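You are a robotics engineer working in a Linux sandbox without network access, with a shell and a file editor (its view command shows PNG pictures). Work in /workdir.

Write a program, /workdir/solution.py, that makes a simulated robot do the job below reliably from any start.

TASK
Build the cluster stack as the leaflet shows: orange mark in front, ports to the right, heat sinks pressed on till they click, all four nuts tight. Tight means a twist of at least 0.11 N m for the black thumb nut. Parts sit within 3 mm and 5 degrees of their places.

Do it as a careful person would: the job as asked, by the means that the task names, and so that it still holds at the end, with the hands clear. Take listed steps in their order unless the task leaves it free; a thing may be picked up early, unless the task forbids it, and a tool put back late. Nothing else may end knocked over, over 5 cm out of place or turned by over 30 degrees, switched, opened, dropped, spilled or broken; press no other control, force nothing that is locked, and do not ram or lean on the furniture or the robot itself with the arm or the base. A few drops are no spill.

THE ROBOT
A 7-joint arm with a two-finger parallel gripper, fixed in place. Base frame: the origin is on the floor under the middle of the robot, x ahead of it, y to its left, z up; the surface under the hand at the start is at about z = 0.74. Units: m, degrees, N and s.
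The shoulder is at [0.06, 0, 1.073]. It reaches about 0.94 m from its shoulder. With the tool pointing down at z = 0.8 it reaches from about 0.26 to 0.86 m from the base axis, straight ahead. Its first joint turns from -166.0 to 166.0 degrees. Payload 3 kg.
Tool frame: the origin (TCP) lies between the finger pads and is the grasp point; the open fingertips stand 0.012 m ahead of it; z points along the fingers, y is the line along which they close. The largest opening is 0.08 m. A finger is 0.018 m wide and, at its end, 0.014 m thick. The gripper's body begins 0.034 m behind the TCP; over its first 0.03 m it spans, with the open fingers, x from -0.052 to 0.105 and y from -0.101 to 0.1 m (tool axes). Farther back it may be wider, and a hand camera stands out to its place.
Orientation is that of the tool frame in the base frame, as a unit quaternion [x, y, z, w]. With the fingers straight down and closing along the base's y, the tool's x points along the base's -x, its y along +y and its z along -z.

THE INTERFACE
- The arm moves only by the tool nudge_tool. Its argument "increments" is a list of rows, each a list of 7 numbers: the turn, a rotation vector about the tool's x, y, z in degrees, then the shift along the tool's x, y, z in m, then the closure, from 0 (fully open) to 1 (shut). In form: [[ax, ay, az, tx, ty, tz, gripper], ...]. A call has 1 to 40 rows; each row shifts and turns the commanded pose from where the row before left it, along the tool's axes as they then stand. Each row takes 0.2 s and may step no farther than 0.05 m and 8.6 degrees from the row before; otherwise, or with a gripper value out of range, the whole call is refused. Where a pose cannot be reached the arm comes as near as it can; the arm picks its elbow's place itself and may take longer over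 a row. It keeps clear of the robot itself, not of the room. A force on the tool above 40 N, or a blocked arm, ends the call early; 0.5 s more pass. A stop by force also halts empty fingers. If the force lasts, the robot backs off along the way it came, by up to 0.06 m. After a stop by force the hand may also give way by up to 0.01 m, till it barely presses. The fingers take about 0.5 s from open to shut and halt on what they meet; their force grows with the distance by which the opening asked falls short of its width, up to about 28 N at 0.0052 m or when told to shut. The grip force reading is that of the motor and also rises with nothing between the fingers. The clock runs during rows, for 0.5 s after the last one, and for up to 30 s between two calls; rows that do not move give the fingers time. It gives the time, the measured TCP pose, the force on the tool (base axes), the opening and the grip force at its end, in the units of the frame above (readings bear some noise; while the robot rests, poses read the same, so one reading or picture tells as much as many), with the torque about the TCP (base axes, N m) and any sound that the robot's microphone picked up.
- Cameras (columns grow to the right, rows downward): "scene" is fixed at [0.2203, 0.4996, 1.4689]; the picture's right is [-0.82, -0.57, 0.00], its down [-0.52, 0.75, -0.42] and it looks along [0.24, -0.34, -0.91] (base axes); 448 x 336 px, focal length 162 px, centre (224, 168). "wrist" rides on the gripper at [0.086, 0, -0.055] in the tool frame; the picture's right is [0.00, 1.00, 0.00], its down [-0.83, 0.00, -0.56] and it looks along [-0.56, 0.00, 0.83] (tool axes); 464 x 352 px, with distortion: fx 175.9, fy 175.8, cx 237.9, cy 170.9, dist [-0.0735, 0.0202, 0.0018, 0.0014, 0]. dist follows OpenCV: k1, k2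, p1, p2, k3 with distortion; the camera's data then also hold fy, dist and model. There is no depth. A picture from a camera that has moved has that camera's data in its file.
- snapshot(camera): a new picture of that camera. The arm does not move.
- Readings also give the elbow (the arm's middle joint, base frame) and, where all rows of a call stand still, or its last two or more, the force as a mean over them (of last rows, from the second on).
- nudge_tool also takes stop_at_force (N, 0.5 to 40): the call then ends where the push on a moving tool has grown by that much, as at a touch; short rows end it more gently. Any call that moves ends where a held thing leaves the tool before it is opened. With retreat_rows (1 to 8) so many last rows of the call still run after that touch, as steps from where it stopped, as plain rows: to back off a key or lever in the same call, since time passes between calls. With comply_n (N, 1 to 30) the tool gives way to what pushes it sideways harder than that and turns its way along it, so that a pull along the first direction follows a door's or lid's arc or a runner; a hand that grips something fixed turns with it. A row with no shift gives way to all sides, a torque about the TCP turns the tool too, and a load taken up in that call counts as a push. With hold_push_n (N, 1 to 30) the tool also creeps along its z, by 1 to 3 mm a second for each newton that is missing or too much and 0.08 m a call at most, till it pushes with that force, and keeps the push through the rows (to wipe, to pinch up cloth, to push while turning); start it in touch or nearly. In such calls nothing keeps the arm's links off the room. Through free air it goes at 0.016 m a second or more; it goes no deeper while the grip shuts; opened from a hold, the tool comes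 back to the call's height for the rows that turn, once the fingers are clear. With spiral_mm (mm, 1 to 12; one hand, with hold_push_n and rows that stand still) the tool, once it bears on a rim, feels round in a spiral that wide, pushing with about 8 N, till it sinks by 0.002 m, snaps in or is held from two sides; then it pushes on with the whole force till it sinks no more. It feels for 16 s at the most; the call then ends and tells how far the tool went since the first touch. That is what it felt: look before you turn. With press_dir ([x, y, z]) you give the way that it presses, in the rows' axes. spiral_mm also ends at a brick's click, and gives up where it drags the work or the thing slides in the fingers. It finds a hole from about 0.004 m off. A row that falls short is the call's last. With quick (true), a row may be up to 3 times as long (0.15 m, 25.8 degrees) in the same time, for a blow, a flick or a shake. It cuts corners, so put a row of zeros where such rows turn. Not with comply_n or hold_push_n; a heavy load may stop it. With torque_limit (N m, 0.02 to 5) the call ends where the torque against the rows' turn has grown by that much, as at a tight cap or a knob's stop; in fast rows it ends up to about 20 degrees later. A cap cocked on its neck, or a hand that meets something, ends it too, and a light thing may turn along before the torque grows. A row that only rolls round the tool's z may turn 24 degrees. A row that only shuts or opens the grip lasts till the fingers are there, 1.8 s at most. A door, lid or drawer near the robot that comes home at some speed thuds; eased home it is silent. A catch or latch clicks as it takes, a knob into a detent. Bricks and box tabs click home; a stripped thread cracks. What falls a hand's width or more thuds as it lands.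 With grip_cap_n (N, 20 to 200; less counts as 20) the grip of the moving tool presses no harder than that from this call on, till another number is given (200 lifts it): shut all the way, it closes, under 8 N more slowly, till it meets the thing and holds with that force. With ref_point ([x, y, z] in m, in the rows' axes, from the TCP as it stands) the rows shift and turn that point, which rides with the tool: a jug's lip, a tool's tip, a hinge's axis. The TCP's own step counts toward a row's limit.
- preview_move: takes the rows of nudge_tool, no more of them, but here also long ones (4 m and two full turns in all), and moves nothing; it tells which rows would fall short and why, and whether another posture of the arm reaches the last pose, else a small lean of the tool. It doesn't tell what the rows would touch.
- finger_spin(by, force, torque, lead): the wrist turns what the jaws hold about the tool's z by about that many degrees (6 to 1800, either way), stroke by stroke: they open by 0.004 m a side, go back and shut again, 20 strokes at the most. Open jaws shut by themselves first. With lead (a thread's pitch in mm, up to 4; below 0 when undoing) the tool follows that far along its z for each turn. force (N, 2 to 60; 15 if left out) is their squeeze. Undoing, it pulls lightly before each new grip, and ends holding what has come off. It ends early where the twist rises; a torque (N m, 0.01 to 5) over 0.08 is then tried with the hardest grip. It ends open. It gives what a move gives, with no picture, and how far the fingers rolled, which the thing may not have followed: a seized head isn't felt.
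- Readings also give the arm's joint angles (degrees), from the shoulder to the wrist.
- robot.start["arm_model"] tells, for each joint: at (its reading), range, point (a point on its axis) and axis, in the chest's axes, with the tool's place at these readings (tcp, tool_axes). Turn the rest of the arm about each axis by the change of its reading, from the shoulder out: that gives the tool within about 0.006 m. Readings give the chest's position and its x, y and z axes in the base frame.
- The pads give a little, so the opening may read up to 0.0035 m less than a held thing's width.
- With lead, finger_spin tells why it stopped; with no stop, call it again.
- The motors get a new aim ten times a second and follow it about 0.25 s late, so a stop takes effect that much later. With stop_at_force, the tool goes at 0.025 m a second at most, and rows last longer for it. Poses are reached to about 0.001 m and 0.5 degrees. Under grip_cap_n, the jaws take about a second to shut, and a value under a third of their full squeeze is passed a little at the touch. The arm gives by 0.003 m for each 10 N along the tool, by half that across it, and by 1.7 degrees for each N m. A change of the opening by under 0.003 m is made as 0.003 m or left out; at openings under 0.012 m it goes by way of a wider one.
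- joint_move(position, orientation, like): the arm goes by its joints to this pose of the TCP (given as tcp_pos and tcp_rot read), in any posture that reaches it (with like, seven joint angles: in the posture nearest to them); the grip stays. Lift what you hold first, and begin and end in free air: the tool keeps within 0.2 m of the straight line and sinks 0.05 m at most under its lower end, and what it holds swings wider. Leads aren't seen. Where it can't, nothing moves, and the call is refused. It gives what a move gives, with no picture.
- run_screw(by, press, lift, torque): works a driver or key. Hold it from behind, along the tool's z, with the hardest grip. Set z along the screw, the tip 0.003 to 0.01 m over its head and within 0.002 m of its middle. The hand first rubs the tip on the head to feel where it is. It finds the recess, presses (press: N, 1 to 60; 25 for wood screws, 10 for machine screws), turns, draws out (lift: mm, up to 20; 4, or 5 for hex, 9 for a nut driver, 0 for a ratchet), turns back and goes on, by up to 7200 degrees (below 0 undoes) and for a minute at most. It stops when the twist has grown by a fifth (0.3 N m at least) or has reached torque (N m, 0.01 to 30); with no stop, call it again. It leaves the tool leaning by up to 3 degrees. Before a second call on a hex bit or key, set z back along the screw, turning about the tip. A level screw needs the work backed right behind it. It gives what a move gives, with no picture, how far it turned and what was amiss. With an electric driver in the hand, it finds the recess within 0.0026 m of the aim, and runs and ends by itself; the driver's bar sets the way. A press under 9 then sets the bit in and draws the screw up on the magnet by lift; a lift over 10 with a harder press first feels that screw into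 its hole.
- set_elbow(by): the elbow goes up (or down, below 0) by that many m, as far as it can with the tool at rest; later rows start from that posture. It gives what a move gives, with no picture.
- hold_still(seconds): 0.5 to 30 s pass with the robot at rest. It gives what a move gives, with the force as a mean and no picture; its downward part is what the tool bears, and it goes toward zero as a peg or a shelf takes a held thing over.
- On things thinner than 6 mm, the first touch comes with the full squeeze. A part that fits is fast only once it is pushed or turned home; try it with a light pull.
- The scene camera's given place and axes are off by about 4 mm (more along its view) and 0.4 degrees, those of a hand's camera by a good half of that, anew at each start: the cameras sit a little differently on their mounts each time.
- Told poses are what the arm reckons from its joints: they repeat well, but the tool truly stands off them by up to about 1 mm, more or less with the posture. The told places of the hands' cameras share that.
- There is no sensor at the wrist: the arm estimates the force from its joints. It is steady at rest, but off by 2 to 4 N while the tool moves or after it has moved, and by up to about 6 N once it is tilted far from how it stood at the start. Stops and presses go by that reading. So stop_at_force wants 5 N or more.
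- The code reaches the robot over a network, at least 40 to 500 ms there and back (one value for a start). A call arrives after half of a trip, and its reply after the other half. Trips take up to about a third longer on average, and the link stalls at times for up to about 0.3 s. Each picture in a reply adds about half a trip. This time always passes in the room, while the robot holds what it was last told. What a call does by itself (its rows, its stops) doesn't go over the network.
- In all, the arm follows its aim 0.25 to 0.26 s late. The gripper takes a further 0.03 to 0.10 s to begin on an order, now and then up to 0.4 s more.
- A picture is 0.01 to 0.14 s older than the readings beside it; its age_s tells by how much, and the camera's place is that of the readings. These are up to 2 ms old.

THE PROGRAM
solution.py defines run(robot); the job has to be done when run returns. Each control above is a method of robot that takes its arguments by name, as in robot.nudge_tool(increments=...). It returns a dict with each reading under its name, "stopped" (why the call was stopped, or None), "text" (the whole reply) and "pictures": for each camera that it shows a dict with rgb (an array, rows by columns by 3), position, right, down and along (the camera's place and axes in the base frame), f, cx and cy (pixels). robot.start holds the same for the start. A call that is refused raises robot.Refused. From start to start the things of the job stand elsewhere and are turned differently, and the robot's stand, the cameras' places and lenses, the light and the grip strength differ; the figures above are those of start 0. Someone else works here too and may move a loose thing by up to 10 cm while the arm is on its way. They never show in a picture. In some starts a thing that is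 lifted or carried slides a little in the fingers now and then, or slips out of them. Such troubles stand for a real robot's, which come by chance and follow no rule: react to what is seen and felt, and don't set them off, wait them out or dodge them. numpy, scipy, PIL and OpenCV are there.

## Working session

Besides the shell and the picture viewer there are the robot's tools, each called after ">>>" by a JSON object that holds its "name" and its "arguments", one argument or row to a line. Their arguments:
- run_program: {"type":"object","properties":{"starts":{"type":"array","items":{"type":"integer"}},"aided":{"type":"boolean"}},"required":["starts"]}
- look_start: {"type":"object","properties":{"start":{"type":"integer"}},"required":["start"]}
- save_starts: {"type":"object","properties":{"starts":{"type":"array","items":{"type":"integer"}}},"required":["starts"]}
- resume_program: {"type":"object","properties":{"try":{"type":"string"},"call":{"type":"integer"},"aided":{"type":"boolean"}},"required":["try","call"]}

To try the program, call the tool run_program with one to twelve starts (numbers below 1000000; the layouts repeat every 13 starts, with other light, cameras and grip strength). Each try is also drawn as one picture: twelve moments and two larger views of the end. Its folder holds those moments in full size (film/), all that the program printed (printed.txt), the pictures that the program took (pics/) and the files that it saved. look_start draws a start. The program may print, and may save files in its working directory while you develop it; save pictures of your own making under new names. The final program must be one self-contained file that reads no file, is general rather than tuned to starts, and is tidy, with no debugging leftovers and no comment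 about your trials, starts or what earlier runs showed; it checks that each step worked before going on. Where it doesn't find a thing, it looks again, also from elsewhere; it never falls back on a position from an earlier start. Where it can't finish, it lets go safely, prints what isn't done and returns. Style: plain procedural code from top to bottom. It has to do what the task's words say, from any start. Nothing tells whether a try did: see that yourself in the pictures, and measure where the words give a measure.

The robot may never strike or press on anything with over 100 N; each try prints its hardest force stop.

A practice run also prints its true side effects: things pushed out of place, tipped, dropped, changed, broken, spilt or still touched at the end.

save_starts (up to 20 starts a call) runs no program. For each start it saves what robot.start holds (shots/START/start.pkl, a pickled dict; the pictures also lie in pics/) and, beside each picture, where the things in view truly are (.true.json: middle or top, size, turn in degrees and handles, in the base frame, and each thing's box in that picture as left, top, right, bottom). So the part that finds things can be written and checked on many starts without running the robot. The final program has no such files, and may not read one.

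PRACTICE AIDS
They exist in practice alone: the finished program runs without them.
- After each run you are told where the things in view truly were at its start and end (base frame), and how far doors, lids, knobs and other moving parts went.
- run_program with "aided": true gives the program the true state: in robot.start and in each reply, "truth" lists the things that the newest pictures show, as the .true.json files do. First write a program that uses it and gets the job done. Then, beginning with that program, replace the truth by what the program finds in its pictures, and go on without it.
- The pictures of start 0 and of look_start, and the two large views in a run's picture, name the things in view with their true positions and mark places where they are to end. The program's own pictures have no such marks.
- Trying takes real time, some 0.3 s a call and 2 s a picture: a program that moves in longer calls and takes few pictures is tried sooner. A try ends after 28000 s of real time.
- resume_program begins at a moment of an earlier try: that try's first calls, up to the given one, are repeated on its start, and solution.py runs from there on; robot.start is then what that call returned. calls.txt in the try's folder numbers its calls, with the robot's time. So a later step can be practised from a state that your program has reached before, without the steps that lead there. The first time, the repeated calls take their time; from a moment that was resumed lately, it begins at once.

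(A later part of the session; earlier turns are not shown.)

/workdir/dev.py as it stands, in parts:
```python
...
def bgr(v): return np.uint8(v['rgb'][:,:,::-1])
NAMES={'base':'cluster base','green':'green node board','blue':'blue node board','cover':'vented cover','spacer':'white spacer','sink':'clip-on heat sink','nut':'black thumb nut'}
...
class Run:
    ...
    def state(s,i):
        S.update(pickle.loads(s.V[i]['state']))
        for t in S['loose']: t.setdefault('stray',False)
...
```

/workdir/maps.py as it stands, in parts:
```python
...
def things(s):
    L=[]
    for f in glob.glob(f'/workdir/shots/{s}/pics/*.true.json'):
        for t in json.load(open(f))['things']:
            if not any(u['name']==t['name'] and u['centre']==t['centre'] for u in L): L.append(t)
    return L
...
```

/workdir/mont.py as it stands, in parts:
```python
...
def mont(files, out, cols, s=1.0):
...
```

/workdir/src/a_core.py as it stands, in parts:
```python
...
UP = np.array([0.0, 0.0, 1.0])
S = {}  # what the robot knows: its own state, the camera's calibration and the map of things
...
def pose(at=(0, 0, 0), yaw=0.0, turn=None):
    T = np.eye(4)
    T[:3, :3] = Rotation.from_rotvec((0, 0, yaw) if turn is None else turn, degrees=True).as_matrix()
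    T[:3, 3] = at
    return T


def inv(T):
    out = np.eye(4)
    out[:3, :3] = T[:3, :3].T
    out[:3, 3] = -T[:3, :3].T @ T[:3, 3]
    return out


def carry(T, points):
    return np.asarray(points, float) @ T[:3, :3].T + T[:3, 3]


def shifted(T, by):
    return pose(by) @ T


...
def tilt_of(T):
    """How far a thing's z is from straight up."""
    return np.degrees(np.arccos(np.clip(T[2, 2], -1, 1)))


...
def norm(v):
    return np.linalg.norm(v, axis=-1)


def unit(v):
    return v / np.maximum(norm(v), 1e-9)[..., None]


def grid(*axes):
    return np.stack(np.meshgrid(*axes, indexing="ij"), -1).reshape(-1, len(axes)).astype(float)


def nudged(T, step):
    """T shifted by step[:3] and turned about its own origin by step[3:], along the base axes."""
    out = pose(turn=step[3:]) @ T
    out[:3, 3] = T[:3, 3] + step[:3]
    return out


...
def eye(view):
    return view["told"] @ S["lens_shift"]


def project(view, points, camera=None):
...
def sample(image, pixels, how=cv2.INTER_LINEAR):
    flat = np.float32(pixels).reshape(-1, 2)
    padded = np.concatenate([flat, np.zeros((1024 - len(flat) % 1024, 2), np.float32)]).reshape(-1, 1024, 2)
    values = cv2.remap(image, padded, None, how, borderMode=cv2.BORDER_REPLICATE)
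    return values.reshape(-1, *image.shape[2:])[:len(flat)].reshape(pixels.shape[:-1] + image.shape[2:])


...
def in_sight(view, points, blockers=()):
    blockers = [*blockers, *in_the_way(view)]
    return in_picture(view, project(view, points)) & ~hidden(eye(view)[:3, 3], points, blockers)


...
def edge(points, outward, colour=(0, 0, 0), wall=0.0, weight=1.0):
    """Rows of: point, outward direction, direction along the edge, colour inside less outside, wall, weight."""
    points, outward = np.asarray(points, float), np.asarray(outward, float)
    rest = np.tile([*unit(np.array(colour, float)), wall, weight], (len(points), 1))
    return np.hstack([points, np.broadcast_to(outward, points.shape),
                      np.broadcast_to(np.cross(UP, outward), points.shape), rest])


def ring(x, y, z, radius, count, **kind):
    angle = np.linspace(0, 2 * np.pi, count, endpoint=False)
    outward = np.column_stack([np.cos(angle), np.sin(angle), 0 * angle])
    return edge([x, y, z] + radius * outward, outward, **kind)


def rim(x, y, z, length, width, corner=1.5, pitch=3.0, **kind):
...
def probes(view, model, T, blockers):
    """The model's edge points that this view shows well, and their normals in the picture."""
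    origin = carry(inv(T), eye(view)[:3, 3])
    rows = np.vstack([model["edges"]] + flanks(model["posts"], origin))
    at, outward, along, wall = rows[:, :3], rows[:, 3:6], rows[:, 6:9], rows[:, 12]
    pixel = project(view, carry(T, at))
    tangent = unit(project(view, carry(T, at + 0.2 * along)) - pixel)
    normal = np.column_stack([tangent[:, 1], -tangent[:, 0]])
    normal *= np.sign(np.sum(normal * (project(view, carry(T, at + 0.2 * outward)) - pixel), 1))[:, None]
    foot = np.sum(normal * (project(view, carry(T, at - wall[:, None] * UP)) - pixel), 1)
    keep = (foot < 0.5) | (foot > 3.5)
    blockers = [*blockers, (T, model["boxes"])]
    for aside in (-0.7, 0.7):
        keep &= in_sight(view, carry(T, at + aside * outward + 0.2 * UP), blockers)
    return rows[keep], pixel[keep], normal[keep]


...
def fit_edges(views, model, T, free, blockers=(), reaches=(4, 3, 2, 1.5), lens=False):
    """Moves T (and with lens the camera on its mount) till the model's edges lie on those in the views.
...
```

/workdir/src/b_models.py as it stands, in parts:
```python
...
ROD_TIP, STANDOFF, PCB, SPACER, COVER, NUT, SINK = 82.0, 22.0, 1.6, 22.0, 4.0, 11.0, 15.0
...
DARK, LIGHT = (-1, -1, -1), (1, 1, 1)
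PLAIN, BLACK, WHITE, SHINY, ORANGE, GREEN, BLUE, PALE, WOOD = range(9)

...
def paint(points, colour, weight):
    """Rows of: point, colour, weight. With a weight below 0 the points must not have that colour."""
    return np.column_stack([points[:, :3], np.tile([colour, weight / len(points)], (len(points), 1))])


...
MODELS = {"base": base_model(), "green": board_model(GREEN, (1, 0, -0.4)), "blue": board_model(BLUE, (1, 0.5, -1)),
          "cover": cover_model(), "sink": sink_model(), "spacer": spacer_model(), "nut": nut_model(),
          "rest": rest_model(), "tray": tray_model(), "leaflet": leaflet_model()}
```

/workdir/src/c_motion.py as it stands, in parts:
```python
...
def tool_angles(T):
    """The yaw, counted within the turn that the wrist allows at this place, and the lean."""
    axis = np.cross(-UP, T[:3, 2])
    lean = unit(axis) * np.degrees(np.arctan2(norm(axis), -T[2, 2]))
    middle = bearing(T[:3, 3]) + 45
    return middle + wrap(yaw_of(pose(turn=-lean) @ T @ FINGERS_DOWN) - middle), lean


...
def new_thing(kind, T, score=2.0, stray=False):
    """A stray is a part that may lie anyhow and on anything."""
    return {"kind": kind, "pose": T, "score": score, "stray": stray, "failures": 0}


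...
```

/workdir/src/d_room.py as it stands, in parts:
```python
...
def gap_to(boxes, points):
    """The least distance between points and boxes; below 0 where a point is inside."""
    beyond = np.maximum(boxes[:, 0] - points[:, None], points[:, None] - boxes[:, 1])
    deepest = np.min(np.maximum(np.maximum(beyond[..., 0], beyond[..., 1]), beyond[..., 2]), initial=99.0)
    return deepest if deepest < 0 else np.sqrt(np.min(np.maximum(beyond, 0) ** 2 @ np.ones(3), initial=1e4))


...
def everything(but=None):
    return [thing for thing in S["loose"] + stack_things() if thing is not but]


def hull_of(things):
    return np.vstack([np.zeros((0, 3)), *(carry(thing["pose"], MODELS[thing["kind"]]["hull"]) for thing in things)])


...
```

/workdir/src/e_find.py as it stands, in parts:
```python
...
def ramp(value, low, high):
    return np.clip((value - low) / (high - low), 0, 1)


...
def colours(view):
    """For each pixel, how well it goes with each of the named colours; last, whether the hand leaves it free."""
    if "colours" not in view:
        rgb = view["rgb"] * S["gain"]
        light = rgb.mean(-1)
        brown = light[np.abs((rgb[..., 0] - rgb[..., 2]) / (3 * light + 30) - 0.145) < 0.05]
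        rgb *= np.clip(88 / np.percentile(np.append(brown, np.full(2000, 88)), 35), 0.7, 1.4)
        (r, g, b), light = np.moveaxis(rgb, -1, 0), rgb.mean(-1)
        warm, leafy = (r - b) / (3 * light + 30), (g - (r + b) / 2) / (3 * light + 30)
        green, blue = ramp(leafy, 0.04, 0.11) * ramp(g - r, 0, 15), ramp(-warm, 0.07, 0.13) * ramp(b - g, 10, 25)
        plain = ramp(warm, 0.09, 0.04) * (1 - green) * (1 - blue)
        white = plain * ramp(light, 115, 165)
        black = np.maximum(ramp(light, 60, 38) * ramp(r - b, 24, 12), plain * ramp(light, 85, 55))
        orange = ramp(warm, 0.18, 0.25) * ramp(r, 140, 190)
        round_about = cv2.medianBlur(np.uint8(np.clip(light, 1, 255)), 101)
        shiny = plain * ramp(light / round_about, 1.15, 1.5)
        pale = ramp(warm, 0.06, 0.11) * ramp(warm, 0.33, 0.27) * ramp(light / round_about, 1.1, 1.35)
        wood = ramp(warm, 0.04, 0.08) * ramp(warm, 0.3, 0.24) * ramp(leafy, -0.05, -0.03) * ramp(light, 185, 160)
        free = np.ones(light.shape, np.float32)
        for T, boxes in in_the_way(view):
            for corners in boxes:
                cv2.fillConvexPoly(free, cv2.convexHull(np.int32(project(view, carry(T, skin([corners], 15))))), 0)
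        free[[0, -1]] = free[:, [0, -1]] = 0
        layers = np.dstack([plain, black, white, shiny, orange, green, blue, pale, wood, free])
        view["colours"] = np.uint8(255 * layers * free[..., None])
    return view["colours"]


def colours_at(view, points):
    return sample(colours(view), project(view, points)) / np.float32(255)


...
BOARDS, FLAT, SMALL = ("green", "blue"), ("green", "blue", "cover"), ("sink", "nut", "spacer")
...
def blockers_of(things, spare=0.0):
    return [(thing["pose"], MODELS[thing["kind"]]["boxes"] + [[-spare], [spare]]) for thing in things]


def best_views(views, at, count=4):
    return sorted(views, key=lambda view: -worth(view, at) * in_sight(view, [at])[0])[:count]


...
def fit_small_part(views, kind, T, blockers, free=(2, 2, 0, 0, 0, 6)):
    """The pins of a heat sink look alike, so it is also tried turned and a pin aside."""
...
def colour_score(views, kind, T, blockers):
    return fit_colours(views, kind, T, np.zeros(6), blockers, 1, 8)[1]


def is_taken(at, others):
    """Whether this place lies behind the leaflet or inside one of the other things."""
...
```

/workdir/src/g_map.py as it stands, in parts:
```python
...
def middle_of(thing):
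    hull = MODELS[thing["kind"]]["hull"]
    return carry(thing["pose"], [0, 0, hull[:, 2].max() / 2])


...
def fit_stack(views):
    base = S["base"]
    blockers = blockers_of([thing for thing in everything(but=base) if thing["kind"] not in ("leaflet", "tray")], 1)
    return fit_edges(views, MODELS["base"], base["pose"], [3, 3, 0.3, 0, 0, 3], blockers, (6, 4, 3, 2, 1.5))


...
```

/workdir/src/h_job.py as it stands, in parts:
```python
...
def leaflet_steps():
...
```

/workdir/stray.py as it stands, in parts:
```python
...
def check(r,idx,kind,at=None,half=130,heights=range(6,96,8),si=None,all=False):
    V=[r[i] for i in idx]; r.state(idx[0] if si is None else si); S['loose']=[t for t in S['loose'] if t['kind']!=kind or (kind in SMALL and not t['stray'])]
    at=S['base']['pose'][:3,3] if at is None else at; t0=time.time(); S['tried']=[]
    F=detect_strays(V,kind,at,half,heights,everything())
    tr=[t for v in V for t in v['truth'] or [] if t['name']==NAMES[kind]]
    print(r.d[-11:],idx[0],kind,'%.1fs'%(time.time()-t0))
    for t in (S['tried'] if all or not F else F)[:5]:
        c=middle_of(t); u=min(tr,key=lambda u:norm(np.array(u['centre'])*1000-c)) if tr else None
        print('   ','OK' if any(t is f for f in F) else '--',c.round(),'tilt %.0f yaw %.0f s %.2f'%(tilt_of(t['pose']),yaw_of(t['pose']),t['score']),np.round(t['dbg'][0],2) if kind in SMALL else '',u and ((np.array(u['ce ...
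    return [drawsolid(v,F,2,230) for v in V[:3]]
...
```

```bash
cd /workdir; cat > /tmp/t.py <<'E'
import sys; sys.path.insert(0,'/workdir')
from stray import *
ims=[]
def big(r,i,at,s=4,crop=230):
    v=r[i]; r.state(i); p=project(v,np.array(at,float)); im=cv2.resize(bgr(v),None,fx=s,fy=s,interpolation=cv2.INTER_CUBIC)
    c=cv2.resize(colours(v)[...,[SHINY,PLAIN,WHITE]],None,fx=s,fy=s)
    return [cv2.getRectSubPix(x,(crop,crop),tuple(map(float,(p+.5)*s))) for x in (im,c)]
for (n,s,i,at) in ((26,37,194,(503,477,747)),(26,37,197,(503,477,747)),(25,38,71,(461,487,773)),(25,38,84,(464,484,780)),(25,32,58,(600,399,756)),(26,38,54,(469,469,759))):
    r=Run(n,s)
    for k in range(3): ims+=big(r,i+k,at)
mont.mont(ims,'v/a.png',6,1)
E
python3 /tmp/t.py
```

```text
(no output)
```

View /workdir/v/a.png

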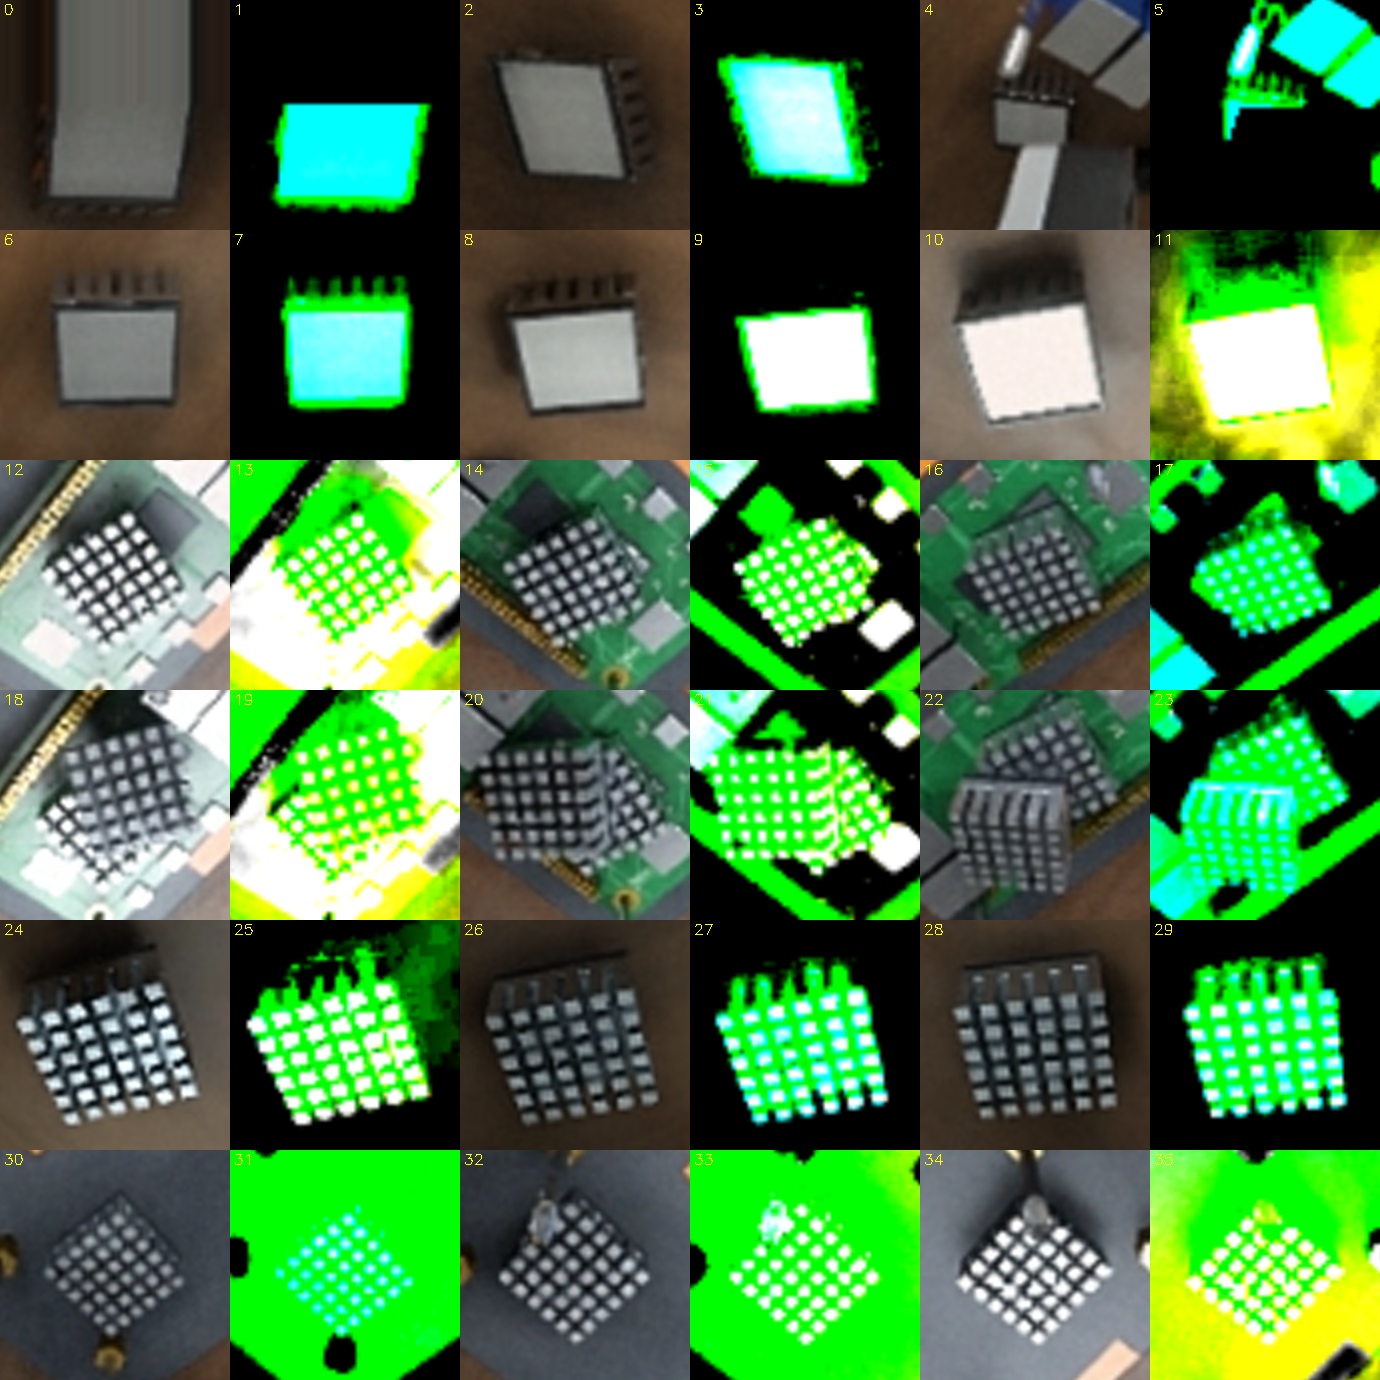

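```bash
cd /workdir; python3 - <<'E'
import re
p='src/e_find.py'; s=open(p).read()
s=s.replace("""        pale = ramp(warm, 0.06, 0.11)""","""        spot = cv2.getStructuringElement(cv2.MORPH_ELLIPSE, (9, 9))
        dots = plain * ramp(light / (cv2.morphologyEx(light, cv2.MORPH_OPEN, spot) + 10), 1.15, 1.6)
        dotted = cv2.morphologyEx(cv2.morphologyEx(dots, cv2.MORPH_CLOSE, spot), cv2.MORPH_OPEN, spot)
        pale = ramp(warm, 0.06, 0.11)""")
s=s.replace("np.dstack([plain, black, white, shiny, orange,","np.dstack([plain, black, white, shiny, dotted, orange,")
open(p,'w').write(s)
p='src/b_models.py'; s=open(p).read()
s=s.replace("SHINY, ORANGE, GREEN, BLUE, PALE, WOOD = range(9)","SHINY, DOTTED, ORANGE, GREEN, BLUE, PALE, WOOD = range(10)")
open(p,'w').write(s)
E
cat > /tmp/t.py <<'E'
import sys; sys.path.insert(0,'/workdir')
from stray import *
ims=[]
for (n,s,i) in ((26,37,71),(26,37,196),(25,38,71),(25,38,73),(25,38,84),(25,32,58),(26,38,54),(26,38,56)):
    r=Run(n,s); v=r[i]; r.state(i); im=bgr(v); d=colours(v)[...,DOTTED]; im2=im.copy(); im2[...,2]=np.maximum(im[...,2]//2,d); im2[...,0]=im[...,0]//2; im2[...,1]=im[...,1]//2; ims+=[im2]
mont.mont(ims,'v/a.png',3,1)
E
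python3 /tmp/t.py
```

```text
(no output)
```

View /workdir/v/a.png

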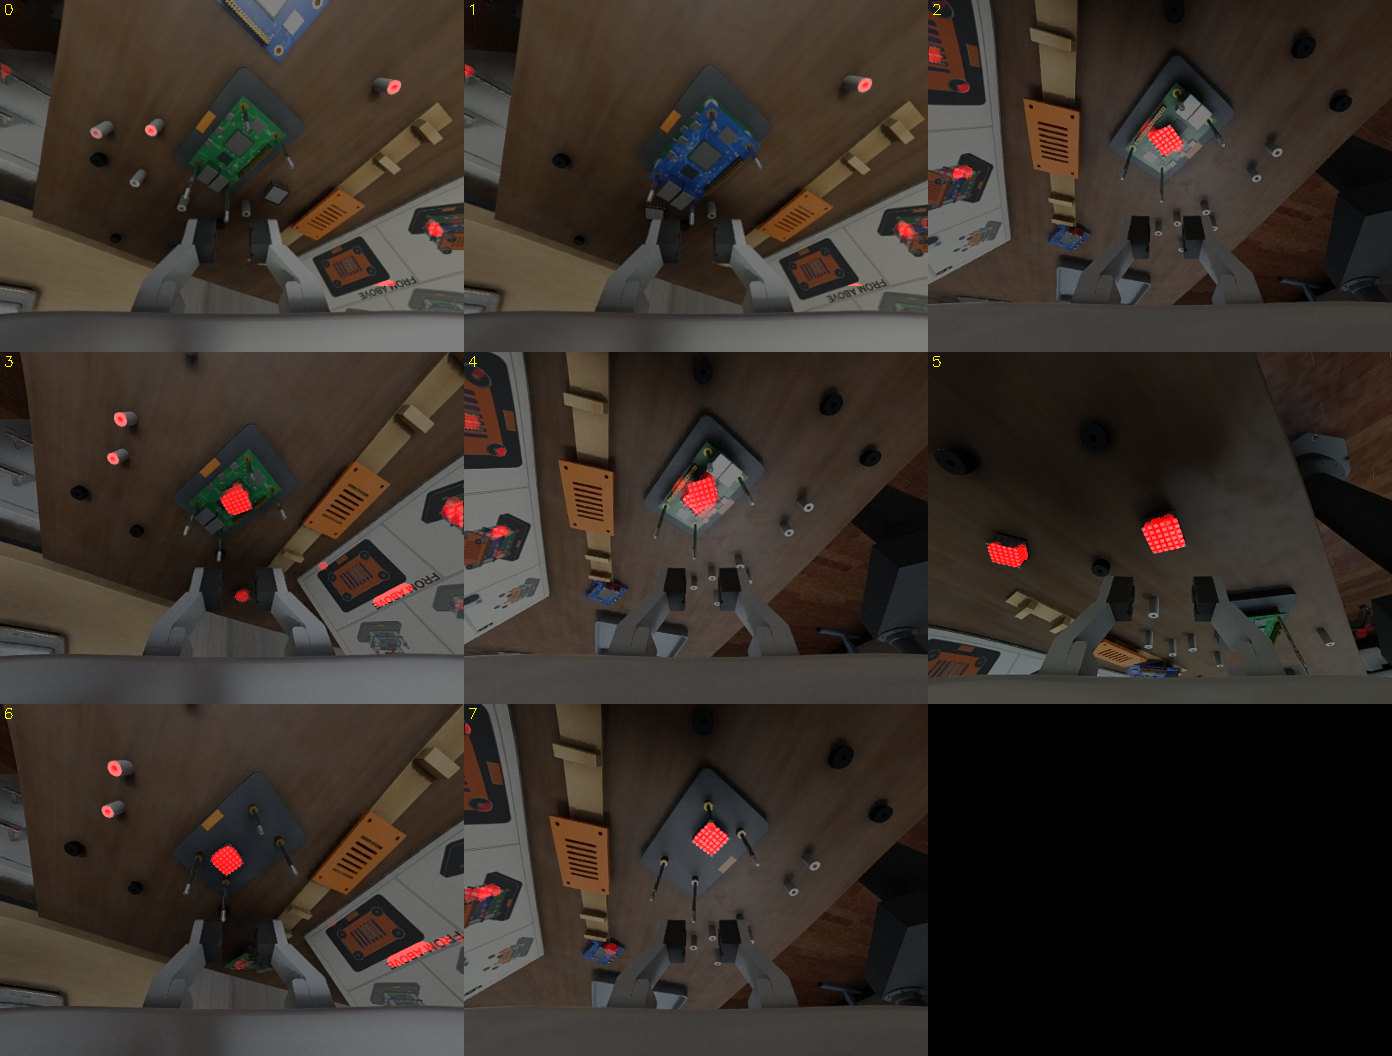

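```bash
cd /workdir; cat > src/e_stray.py <<'E'


# ---------------------------------------------------------------- finding parts that have fallen
# A way to lie is: the colour that shows, the part's turn, the corners of what has that colour, and a model to fit.

def slab(length, width, low, high):
    return grid((-length / 2, length / 2), (-width / 2, width / 2), (low, high))


def roller(radius, height):
    return np.vstack([ring(0, 0, z, radius, 16)[:, :3] for z in (0, height)])


def upright(kind, colour, corners):
    return colour, np.eye(4), corners, MODELS[kind]


def toppled_sink(turn, corners, edges):
    """Corners and edges are given as they then lie, round the part's origin."""
    back, edges = pose(turn=-np.array(turn)), np.vstack(edges)
    edges[:, :9] = carry(back, edges[:, :9].reshape(-1, 3, 3)).reshape(-1, 9)
    return SHINY, pose(turn=turn), carry(back, corners), dict(MODELS["sink"], edges=edges)


def sink_on_its_pins():
    return toppled_sink((180, 0, 0), slab(24, 24, 0, 0), [rim(0, 0, 0, 24.2, 24.2, 1, 2.5, colour=LIGHT)])


def sink_on_its_side():
    """It shows a comb, with its teeth toward y."""
    teeth, top = 4.86 * (np.arange(6) - 2.5), 13.5
    edges = [*(edge(grid([x + 1.47 * side], (7, 9, 11, 13), [top]), (side, 0, 0), LIGHT, weight=0.5)
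               for x in teeth for side in (-1, 1)),
             edge(grid(teeth, [SINK], [top]), (0, 1, 0), LIGHT),
             edge(grid(teeth[1:] - 2.43, [5.5], [top]), (0, 1, 0), LIGHT),
             edge(grid(np.arange(-12, 13, 2.4), [1.7], [top]), (0, -1, 0), LIGHT)]
    return toppled_sink((-90, 0, 0), slab(27, 13.3, top, top) + (0, 8.3, 0), edges)


def on_its_side(kind, colour, radius, length, flank):
    """A round part lies along x."""
    arcs = np.vstack([ring(0, 0, z, radius, 24)[7:18] for z in (0, length)])
    model = dict(MODELS[kind], edges=arcs, posts=[(0, 0, radius, 1, length - 1, flank)])
    return colour, pose(turn=(0, 90, 0)), roller(radius, length), model


WAYS_TO_LIE = {"green": [upright("green", GREEN, slab(92, 58, 0, PCB))],
               "blue": [upright("blue", BLUE, slab(92, 58, 0, PCB))],
               "cover": [upright("cover", ORANGE, slab(92, 58, 0, COVER))],
               "sink": [upright("sink", DOTTED, slab(27, 27, SINK, SINK)), sink_on_its_pins(), sink_on_its_side()],
               "spacer": [upright("spacer", SHINY, roller(6, SPACER)), on_its_side("spacer", SHINY, 6, SPACER, (0, 0, 0))],
               "nut": [upright("nut", BLACK, roller(9, NUT)), on_its_side("nut", BLACK, 9, NUT, DARK)]}
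HEIGHTS = {"green": PCB, "blue": PCB, "cover": COVER, "sink": SINK, "spacer": SPACER, "nut": NUT}
EITHER_WAY_UP = ("cover", "spacer", "nut")
COMPASS = ring(0, 0, 0, 1, 16)[:, :2]


def outline_scores(view, corners, colour):
    """For each set of corners: how much more of the colour lies just inside their outline than just outside."""
    outermost = np.argmax(project(view, corners) @ COMPASS.T, 1)
    starts = np.take_along_axis(corners, outermost[..., None], 1)[:, :, None]
    ends = np.roll(starts, -1, 1)
    spots = project(view, starts + np.array([0.15, 0.38, 0.62, 0.85])[:, None] * (ends - starts))
    along = spots[:, :, 3:] - spots[:, :, :1]
    normal = unit(along)[..., ::-1] * (1, -1)
    inner = (spots + project(view, corners.mean(1))[:, None, None]) / 2
    pixels = np.stack([inner, spots - 1.3 * normal, spots + 1.3 * normal, spots + 3.5 * normal])
    seen = sample(colours(view), pixels)[..., [colour, -1]] / 255
    weight = norm(along) * seen[..., 1].min(0)
    contrast = np.tensordot([0.3, 0.7, -0.6, -0.4], seen[..., 0], 1)
    return np.sum(weight * contrast, (1, 2)) / np.maximum(weight.sum((1, 2)), 2.8 * norm(along).sum((1, 2)) + 1e-6)


def search_outline(views, corners, colour, T, free, rounds, tries):
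    centre = pose(corners.mean(0))
    corners, T = corners - corners.mean(0), T @ centre
    dice, mean, spread = np.random.default_rng(0), np.zeros(6), np.array(free, float)
    for _ in range(rounds):
        steps = np.vstack([mean, mean + spread * dice.standard_normal((tries, 6))])
        turns = Rotation.from_rotvec(steps[:, 3:], degrees=True).as_matrix() @ T[:3, :3]
        moved = corners @ turns.transpose(0, 2, 1) + (T[:3, 3] + steps[:, :3])[:, None]
        sunk = np.maximum(S["table"] - moved[..., 2].min(1), 0)
        steps[:, 2], moved = steps[:, 2] + sunk, moved + sunk[:, None, None] * UP
        scores = np.mean([outline_scores(view, moved, colour) for view in views], 0)
        elite = steps[np.argsort(-scores)[:tries // 8]]
        mean, spread = elite.mean(0), 0.6 * elite.std(0) + 0.4 * spread
    return nudged(T, mean) @ inv(centre), float(scores.max())


def size_of(corners):
    return norm(corners - corners.mean(0)).max()


def fit_outline(views, corners, colour, at, turns, tip):
    """The pose near a place, and within about tip of one of the turns, whose outline shows best, and its score."""
    size, starts = size_of(corners), [pose(at) @ turn @ pose(-corners.mean(0)) for turn in turns]
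    rough = [search_outline(views, corners, colour, T, [size / 5] * 3 + [tip, tip, 16], 5, 40) for T in starts]
    return max((search_outline(views, corners, colour, T, [size / 12] * 3 + [tip / 2, tip / 2, 8], 12, 64)
                for T, _ in sorted(rough, key=lambda fit: -fit[1])[:len(turns) // 12 + 1]), key=lambda fit: fit[1])


def turned_about_middle(kind, T, turn):
    middle = pose(HEIGHTS[kind] / 2 * UP)
    return T @ middle @ pose(turn=turn) @ inv(middle)


def fit_flat_stray(views, kind, colour, at, blockers):
    """The pose of a board or the cover, and how sure it is. An outline leaves open which face is up."""
    tips = [(0, 0, 0), *(55 * ring(0, 0, 0, 1, 4)[:, :3])]
    T, score = fit_outline(views, WAYS_TO_LIE[kind][0][2], colour, at,
                           [pose(yaw=yaw) @ pose(turn=tip) for tip in tips for yaw in range(0, 180, 36)], 16)
    T = turned_about_middle(kind, T, (180, 0, 0)) if T[2, 2] < 0 else T
    sides = [turned_about_middle(kind, T, turn) for turn in ((0, 0, 0), (0, 0, 180), (180, 0, 0), (0, 180, 0))]
    fitted, support = max((fit_edges(views, MODELS[kind], side, [2, 2, 2, 4, 4, 4], blockers)
                           for side in sides[:2 if tilt_of(T) < 65 else 4]), key=lambda fit: fit[1])
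    bare = carry(T, grid((-36, -8, 36), (-8, 0, 8), [0]))
    if support > 0.66 or (kind in BOARDS and np.mean([colours_at(view, bare)[:, colour] for view in views]) < 0.55):
        return fitted, score + support * (support > 0.66)
    if kind in BOARDS:  # On its face, a board stands highest at the end that has the ports.
        return max(sides[2:], key=lambda side: side[2, 0]), score
    return T, score


def fit_small_stray(views, kind, colour, at, blockers):
    """The pose of a small part, however it lies, and how sure it is."""
    best, most = np.eye(4), 0.0
    for tip, (_, turn, corners, model) in itertools.product((0, 14), [w for w in WAYS_TO_LIE[kind] if w[0] == colour]):
        T, score = fit_outline(views, corners, colour, at, [pose(yaw=yaw) @ turn for yaw in range(0, 180, 36)], tip)
        if score < 0.2:
            continue
        free, about = [2, 2, 2, tip / 3, tip / 3, 5], carry(T, corners.mean(0))
        if colour == DOTTED:
            T, support = fit_small_part(views, kind, T, blockers, free)
        else:
            starts = [T, pose(about, 180) @ pose(-about) @ T] if kind == "sink" else [T]
            T, support = max((fit_edges(views, model, start, free, blockers) for start in starts), key=lambda f: f[1])
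        S.setdefault("dbg", []).append((tip, round(tilt_of(T)), round(score, 2), round(support, 2)))
        if support > 0.62 and score + support - tip / 150 > most:
            best, most = T, score + support - tip / 150
    return best, most


def rests_on(thing, others):
    """Whether a part lies on the table or on one of the other things."""
    shape = hull_of([thing])
    gap = min((gap_to(boxes, carry(inv(T), shape - 2 * UP)) for T, boxes in blockers_of(others)), default=99)
    return abs(shape[:, 2].min() - S["table"]) < 3.5 or (gap < 5 and shape[:, 2].min() > S["table"])


def spots_of(views, kind, middle, half, heights):
    """Places, the likeliest first, where a patch of a part's size has one of its colours."""
    spots = []
    for colour, size in {way[0]: size_of(way[2]) for way in WAYS_TO_LIE[kind][::-1]}.items():
        stencil = np.vstack([paint(ring(0, 0, 0, size * share, 16), colour, weight)
                             for share, weight in ((0.15, 0.5), (0.35, 0.5), (1.2, -1))])
        spots += [(score + 0.2 * (colour == DOTTED), T[:3, 3] + height * UP, colour, size) for height in heights
                  for T, score in scan(views, stencil, middle, half, height, 4 if kind in FLAT else 2, [0], 24)]
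    return [spot[1:] for spot in sorted(spots, key=lambda spot: -spot[0])]


def detect_strays(views, kind, middle, half, heights, others):
    """Parts of a kind within a square, however they lie and at any of these heights; the clearest first."""
    blockers, tried, found = blockers_of(others), [], []
    bearers = cKDTree(hull_of([thing for thing in others if thing["kind"] != "leaflet"]))
    for at, colour, size in spots_of(views, kind, middle, half, heights):
        if len(tried) == (3 if kind in FLAT else 8) or any(norm(at - old) < size and colour == was for old, was in tried):
            continue
        if at[2] > S["table"] + 32 and bearers.query(at)[0] > size + 12:
            continue
        points = at + 5 * grid((-1, 1), (-1, 1), (0, 1))
        near = best_views([view for view in views if in_sight(view, points, blockers).mean() > 0.6], at)
        if len(near) < 2 or is_taken(at, [one for one in others + found if kind in SMALL or one["kind"] == "leaflet"]):
            continue
        tried.append((at, colour))
        S["dbg"] = []
        fit = (fit_flat_stray if kind in FLAT else fit_small_stray)(near, kind, colour, at, blockers)
        thing = new_thing(kind, *fit, stray=True)
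        thing["dbg"] = S.get("dbg"), at.round()
        S.setdefault("tried", []).append(thing)
        if thing["score"] > 0.5 and (kind in FLAT or (rests_on(thing, others)
                                                      and not is_taken(middle_of(thing), others + found))):
            found.append(thing)
            if thing["score"] > 1.6:
                break
    return sorted(found, key=lambda thing: -thing["score"])
E
sed -i "s/np.round(t\['dbg'\]\[0\],2) if kind in SMALL else ''/t['dbg'] if kind in SMALL else ''/" stray.py; python3 stray.py 2>&1 | sed 's/np.float64//g' | cut -c1-250
```

```text
025_start27 37 green 1.8s
    OK [553. 533. 755.] tilt 169 yaw 80 s 0.88  (array([-1., -1.,  0.]), 167, -100.0)
    OK [555. 545. 756.] tilt 170 yaw 79 s 0.61  (array([ -3., -13.,  -1.]), 167, -100.0)
025_start29 304 cover 0.5s
    OK [724.  21. 812.] tilt 19 yaw 48 s 1.66  (array([ 0.,  1., -0.]), 18, -132.0)
026_start27 37 green 1.9s
    OK [444. 542. 795.] tilt 54 yaw 131 s 1.33  (array([-0., -1., -1.]), 54, 131.0)
    OK [444. 542. 795.] tilt 54 yaw 131 s 1.21  (array([-0., -1., -1.]), 54, 131.0)
025_start38 71 sink 1.4s
    OK [461. 487. 773.] tilt 0 yaw 101 s 1.70 ([(0, 0, 0.72, (0.98)), (14, 6, 0.73, (1.0))], array([457., 488., 778.])) (array([ 0.,  0., -0.]), 6, -79.0)
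025_start38 84 sink 5.6s
    OK [464. 478. 787.] tilt 19 yaw 77 s 1.17 ([(0, 0, 0.47, (0.57)), (14, 19, 0.44, (0.82))], array([463., 476., 794.])) (array([ 5., -0., -1.]), 21, -9.0)
    OK [459. 489. 774.] tilt 0 yaw 15 s 1.11 ([(0, 0, 0.42, (0.69)), (14, 3, 0.45, (0.69))], array([451., 492., 778.])) (array([-1.,  0., -1.]), 5, -75.0)
025_start32 58 sink 6.0s
    -- [600. 400. 756.] tilt 0 yaw 160 s 1.74 ([(0, 0, 0.74, (1.0)), (14, 0, 0.75, (1.0))], array([598., 398., 762.])) (array([-0., -1., -0.]), 0, -20.0)
    -- [671. 538. 747.] tilt 5 yaw 32 s 1.42 ([(0, 0, 0.62, (0.44)), (14, 5, 0.64, (0.87))], array([664., 526., 762.])) (array([-1., -1.,  0.]), 0, -147.0)
    -- [0. 0. 8.] tilt 0 yaw 0 s 0.00 ([(14, 18, 0.23, (0.2))], array([512., 504., 746.])) (array([600., 399., 748.]), 0, -20.0)
    -- [0. 0. 8.] tilt 0 yaw 0 s 0.00 ([(0, 0, 0.23, (0.52)), (14, 39, 0.34, (0.37))], array([646., 526., 770.])) (array([600., 399., 748.]), 0, -20.0)
    -- [665. 522. 757.] tilt 0 yaw 33 s 1.01 ([(0, 0, 0.38, (0.63)), (14, 2, 0.34, (0.63))], array([664., 506., 770.])) (array([  5.,  15., -10.]), 0, -147.0)
025_start36 313 nut 1.0s
    OK [422. 464. 745.] tilt 0 yaw -48 s 1.71 ([(0, 0, 0.77, (0.94)), (0, 90, 0.67, (0.59)), (14, 5, 0.77, (0.93)), (14, 139, 0.71, (0.75))], array([423., 464., 746.])) (array([ 0., -1.,  0.]), 0, 69.0)
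026_start37 71 sink 4.9s
    -- [0. 0. 8.] tilt 0 yaw 0 s 0.00 ([(0, 180, 0.98, 0.0), (0, 90, 0.58, (0.36)), (14, 178, 0.99, 0.0), (14, 96, 0.69, (0.38))], array([483., 598., 754.])) None
    -- [0. 0. 8.] tilt 0 yaw 0 s 0.00 ([(0, 180, 0.8, 0.0), (0, 90, 0.59, 0.0), (14, 173, 0.83, 0.0), (14, 83, 0.67, (0.36))], array([277., 602., 746.])) None
    -- [0. 0. 8.] tilt 0 yaw 0 s 0.00 ([(0, 180, 0.86, 0.0), (0, 90, 0.54, (0.35)), (14, 171, 0.73, 0.0), (14, 119, 0.62, (0.25))], array([475., 594., 770.])) None
    -- [0. 0. 8.] tilt 0 yaw 0 s 0.00 ([(14, 70, 0.36, (0.22))], array([375., 476., 770.])) None
    -- [0. 0. 8.] tilt 0 yaw 0 s 0.00 ([(14, 64, 0.35, (0.25))], array([501., 558., 770.])) None
026_start37 74 sink 4.2s
    -- [0. 0. 8.] tilt 0 yaw 0 s 0.00 ([(0, 180, 0.94, 0.0), (0, 90, 0.57, (0.36)), (14, 178, 0.94, 0.0), (14, 95, 0.63, (0.36))], array([481., 605., 754.])) None
    -- [0. 0. 8.] tilt 0 yaw 0 s 0.00 ([(0, 90, 0.29, (0.29)), (14, 152, 0.3, 0.0), (14, 89, 0.33, (0.26))], array([469., 561., 818.])) None
    -- [0. 0. 8.] tilt 0 yaw 0 s 0.00 ([(14, 62, 0.34, (0.27))], array([503., 559., 770.])) None
    -- [0. 0. 8.] tilt 0 yaw 0 s 0.00 ([(14, 54, 0.3, (0.24))], array([515., 563., 786.])) None
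    -- [0. 0. 8.] tilt 0 yaw 0 s 0.00 ([(14, 52, 0.22, (0.27))], array([511., 565., 746.])) None
026_start37 82 sink 1.8s
    OK [226. 713. 754.] tilt 90 yaw 83 s 1.80 ([(0, 180, 0.4, 0.0), (0, 90, 0.83, (0.97)), (14, 150, 0.51, 0.0), (14, 91, 0.83, (0.97))], array([227., 709., 770.])) (array([ 1., -1., -1.]), 90, -8.0)
026_start37 194 sink 4.4s
    -- [0. 0. 8.] tilt 0 yaw 0 s 0.00 ([(0, 180, 0.85, 0.0), (0, 90, 0.68, (0.39)), (14, 179, 0.84, 0.0), (14, 95, 0.76, (0.3))], array([499., 480., 754.])) (array([503., 477., 740.]), 180, -106.0)
    -- [0. 0. 8.] tilt 0 yaw 0 s 0.00 ([(14, 60, 0.38, (0.27))], array([501., 556., 770.])) (array([503., 477., 740.]), 180, -106.0)
    -- [0. 0. 8.] tilt 0 yaw 0 s 0.00 ([(0, 180, 0.47, 0.0), (0, 90, 0.62, (0.45)), (14, 145, 0.52, 0.0), (14, 90, 0.66, (0.31))], array([419., 522., 810.])) (array([503., 477., 740.]), 180, -106.0)
    -- [0. 0. 8.] tilt 0 yaw 0 s 0.00 ([(0, 180, 0.46, 0.0), (0, 90, 0.66, (0.51)), (14, 154, 0.54, 0.0), (14, 90, 0.61, (0.38))], array([435., 532., 810.])) (array([503., 477., 740.]), 180, -106.0)
    -- [0. 0. 8.] tilt 0 yaw 0 s 0.00 ([(0, 180, 0.3, 0.0), (0, 90, 0.46, (0.27)), (14, 118, 0.62, 0.0), (14, 114, 0.67, (0.41))], array([501., 558., 770.])) (array([503., 477., 740.]), 180, -106.0)
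026_start37 197 sink 2.5s
    -- [0. 0. 8.] tilt 0 yaw 0 s 0.00 ([(0, 180, 0.92, 0.0), (0, 90, 0.57, (0.32)), (14, 178, 0.92, 0.0), (14, 96, 0.56, (0.37))], array([503., 477., 754.])) (array([503., 477., 740.]), 180, -106.0)
    -- [0. 0. 8.] tilt 0 yaw 0 s 0.00 ([(0, 180, 0.88, 0.0), (0, 90, 0.37, (0.24)), (14, 161, 0.65, 0.0), (14, 115, 0.52, (0.34))], array([493., 473., 770.])) (array([503., 477., 740.]), 180, -106.0)
    -- [0. 0. 8.] tilt 0 yaw 0 s 0.00 ([(0, 180, 0.58, 0.0), (0, 90, 0.29, (0.22)), (14, 177, 0.85, 0.0), (14, 70, 0.44, (0.25))], array([513., 469., 770.])) (array([503., 477., 740.]), 180, -106.0)
    -- [0. 0. 8.] tilt 0 yaw 0 s 0.00 ([(14, 163, 0.26, 0.0), (14, 122, 0.25, (0.29))], array([487., 491., 770.])) (array([503., 477., 740.]), 180, -106.0)
026_start37 156 spacer 1.4s
    OK [463. 500. 751.] tilt 0 yaw 20 s 1.85 ([(0, 0, 0.9, (0.95)), (0, 90, 0.56, (0.57)), (14, 1, 0.9, (0.97)), (14, 180, 0.9, (0.96))], array([461., 500., 754.])) (array([ 0., -0., -0.]), 0, 50.0)
026_start38 54 sink 1.4s
    OK [469. 469. 759.] tilt 0 yaw 116 s 1.82 ([(0, 0, 0.82, (1.0)), (14, 1, 0.85, (1.0))], array([469., 468., 770.])) (array([ 0., -0., -0.]), 0, -65.0)
```

```bash
cd /workdir; python3 - <<'E'
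p='src/a_core.py'; s=open(p).read()
s=s.replace("carry(T, at + aside * outward + 0.2 * UP), blockers)","carry(T, at + aside * outward) + 0.2 * UP, blockers)")
open(p,'w').write(s)
p='src/e_stray.py'; s=open(p).read()
s=s.replace("""        if thing["score"] > 0.5 and (kind in FLAT or (rests_on(thing, others)
                                                      and not is_taken(middle_of(thing), others + found))):
            found.append(thing)
            if thing["score"] > 1.6:
                break
""","""        if thing["score"] < 0.5 or (kind in SMALL and is_taken(middle_of(thing), others + found)):
            continue
        if thing["score"] > 1.6:
            return [thing]
        if kind in FLAT or rests_on(thing, others):
            found.append(thing)
""")
open(p,'w').write(s)
E
python3 stray.py 2>&1 | sed 's/np.float64//g' | cut -c1-200 | tail -22
```

```text
    OK [461. 487. 773.] tilt 0 yaw 101 s 1.70 ([(0, 0, 0.72, (0.98)), (14, 6, 0.73, (1.0))], array([457., 488., 778.])) (array([ 0.,  0., -0.]), 6, -79.0)
025_start38 84 sink 6.1s
    OK [464. 478. 787.] tilt 19 yaw 77 s 1.17 ([(0, 0, 0.47, (0.57)), (14, 19, 0.44, (0.82))], array([463., 476., 794.])) (array([ 5., -0., -1.]), 21, -9.0)
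    OK [459. 489. 774.] tilt 0 yaw 15 s 1.11 ([(0, 0, 0.42, (0.69)), (14, 3, 0.45, (0.69))], array([451., 492., 778.])) (array([-1.,  0., -1.]), 5, -75.0)
025_start32 58 sink 1.5s
    OK [600. 400. 756.] tilt 0 yaw 160 s 1.74 ([(0, 0, 0.74, (1.0)), (14, 0, 0.75, (1.0))], array([598., 398., 762.])) (array([-0., -1., -0.]), 0, -20.0)
025_start36 313 nut 1.0s
    OK [422. 464. 745.] tilt 0 yaw -48 s 1.71 ([(0, 0, 0.77, (0.94)), (0, 90, 0.67, (0.59)), (14, 5, 0.77, (0.93)), (14, 139, 0.71, (0.75))], array([423., 464., 746.])) (array([ 0., -1.,  0.]), 0, 69.
026_start37 71 sink 1.3s
    OK [482. 602. 746.] tilt 180 yaw 146 s 1.97 ([(0, 180, 0.98, (0.98)), (0, 90, 0.58, (0.36)), (14, 178, 0.99, (0.98)), (14, 96, 0.69, (0.38))], array([483., 598., 754.])) None
026_start37 74 sink 0.9s
    OK [482. 602. 746.] tilt 180 yaw 57 s 1.88 ([(0, 180, 0.94, (0.94)), (0, 90, 0.57, (0.36)), (14, 178, 0.94, (0.95)), (14, 95, 0.63, (0.36))], array([481., 605., 754.])) None
026_start37 82 sink 1.9s
    OK [226. 713. 754.] tilt 90 yaw 83 s 1.80 ([(0, 180, 0.4, (0.32)), (0, 90, 0.83, (0.97)), (14, 148, 0.51, (0.41)), (14, 91, 0.83, (0.97))], array([227., 709., 770.])) (array([ 1., -1., -1.]), 90, 
026_start37 194 sink 0.9s
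    OK [502. 478. 747.] tilt 180 yaw 163 s 1.85 ([(0, 180, 0.85, (1.0)), (0, 90, 0.68, (0.39)), (14, 178, 0.84, (1.0)), (14, 95, 0.76, (0.29))], array([499., 480., 754.])) (array([ 1., -1.,  0.]), 180
026_start37 197 sink 0.8s
    OK [502. 478. 746.] tilt 180 yaw -16 s 1.84 ([(0, 180, 0.92, (0.93)), (0, 90, 0.57, (0.32)), (14, 179, 0.92, (0.94)), (14, 96, 0.56, (0.37))], array([503., 477., 754.])) (array([ 1., -1.,  1.]), 1
026_start37 156 spacer 1.3s
    OK [463. 500. 751.] tilt 0 yaw 20 s 1.85 ([(0, 0, 0.9, (0.95)), (0, 90, 0.56, (0.56)), (14, 1, 0.9, (0.97)), (14, 180, 0.9, (0.96))], array([461., 500., 754.])) (array([ 0., -0., -0.]), 0, 50.0)
026_start38 54 sink 1.3s
    OK [469. 469. 759.] tilt 0 yaw 116 s 1.82 ([(0, 0, 0.82, (1.0)), (14, 1, 0.85, (1.0))], array([469., 468., 770.])) (array([ 0., -0., -0.]), 0, -65.0)
```

```bash
cd /workdir; cat > /tmp/t.py <<'E'
import sys; sys.path.insert(0,'/workdir')
from dev import *
import collections
steps=leaflet_steps(); out=collections.defaultdict(list)
for n,s in ((26,37),(26,38),(26,27),(25,26),(25,31),(25,33),(25,35),(25,28),(25,30),(25,36)):
    r=Run(n,s); last=-9; done=set()
    for i in range(10,len(r.V)-2):
        st=pickle.loads(r.V[i]['state'])
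        if i<last+3 or st['held'] or not st['base']: continue
        r.state(i); B=S['base']['pose']
        tl=[r.V[i+k]['tool'] for k in range(3)]
        ys=[tool_angles(T)[0] for T in tl]
        if max(norm(T[:2,3]-B[:2,3]) for T in tl)>70 or min(abs(ys[0]-ys[1]),abs(ys[1]-ys[2]))<60 or min(T[2,3] for T in tl)<850: continue
        if pickle.loads(r.V[i+2]['state'])['held']: continue
        last=i; k0=len(S['stack'])
        if k0 in done: continue
        done.add(k0); V=r[i:i+3]; T,sup=fit_stack(V)
        if sup>.6: S['base']['pose']=B=T
        tr=[t for v in V for t in v['truth'] or []]
        for k in (k0,k0+1,k0+2):
            if k>=len(steps): continue
            kind,seat=steps[k]; place=B@seat
            d=min([norm(np.array(t['centre'])[:2]*1000-place[:2,3])+abs(t['foot_top_z'][0]*1000-place[2,3])/3 for t in tr if t['name']==NAMES[kind]],default=99)
            if k==k0+2 and kind not in FLAT: continue
            S['stack']=steps[:k0+(k>k0)]
            bl=blockers_of(everything())
            free=[2,2,3,*([3,3,3] if kind in FLAT else [0,0,4*(kind=='sink')])]
            T,sup=max((fit_edges(V,MODELS[kind],shifted(place,rise*UP),free,bl) for rise in (0,4,9)),key=lambda f:f[1])
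            out[kind,d<4].append((round(sup,2),round(colour_score(V,kind,T,bl),2),round(float(norm((inv(place)@T)[:3,3])),1),k-k0,s,i))
pickle.dump(out,open('/tmp/seated.pkl','wb'))
for k in sorted(out):
    a=np.array(out[k]); print(k,len(a),'sup',np.percentile(a[:,0],[0,10,50,90,100]),'col',np.percentile(a[:,1],[0,10,50,90,100]))
    b=a[np.argsort((a[:,0]+a[:,1])*(1 if k[1] else -1))[:4]]; print('    ',b.tolist())
E
time python3 /tmp/t.py
```

```text
('blue', np.False_) 24 sup [0.33 0.36 0.41 0.47 0.48] col [-0.01 -0.01  0.   -0.    0.  ]
     [[0.48, -0.0, 1.7, 0.0, 26.0, 159.0], [0.48, 0.0, 2.6, 0.0, 31.0, 127.0], [0.48, -0.01, 1.3, 1.0, 30.0, 174.0], [0.45, -0.01, 0.8, 0.0, 28.0, 158.0]]
('cover', np.False_) 21 sup [0.35 0.38 0.45 0.54 0.59] col [-0.01  0.    0.    0.    0.  ]
     [[0.59, 0.0, 2.7, 1.0, 26.0, 264.0], [0.55, -0.0, 2.4, 0.0, 26.0, 281.0], [0.54, -0.0, 1.3, 1.0, 28.0, 380.0], [0.54, 0.0, 2.7, 0.0, 28.0, 503.0]]
('nut', np.False_) 49 sup [0.25 0.28 0.38 0.5  0.54] col [-0.28 -0.2  -0.02  0.    0.18]
     [[0.5, 0.18, 8.4, 1.0, 35.0, 285.0], [0.47, 0.0, 0.6, 0.0, 26.0, 347.0], [0.47, -0.01, 4.0, 0.0, 33.0, 289.0], [0.45, -0.01, 0.6, 1.0, 33.0, 256.0]]
('sink', np.False_) 26 sup [0.14 0.26 0.3  0.35 0.38] col [-0.34 -0.06  0.06  0.16  0.2 ]
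     [[0.28, 0.2, 4.3, 0.0, 33.0, 155.0], [0.29, 0.19, 8.8, 0.0, 36.0, 46.0], [0.31, 0.16, 10.9, 0.0, 26.0, 40.0], [0.3, 0.15, 8.1, 0.0, 26.0, 179.0]]
('spacer', np.False_) 129 sup [0.28 0.4  0.49 0.56 0.68] col [-0.26 -0.12 -0.02  0.13  0.22]
     [[0.56, 0.2, 8.9, 0.0, 36.0, 212.0], [0.53, 0.2, 10.3, 1.0, 37.0, 181.0], [0.51, 0.22, 8.6, 1.0, 28.0, 175.0], [0.68, 0.04, 1.1, 0.0, 31.0, 208.0]]
real	0m51.375s
user	0m50.954s
sys	0m0.604s
```

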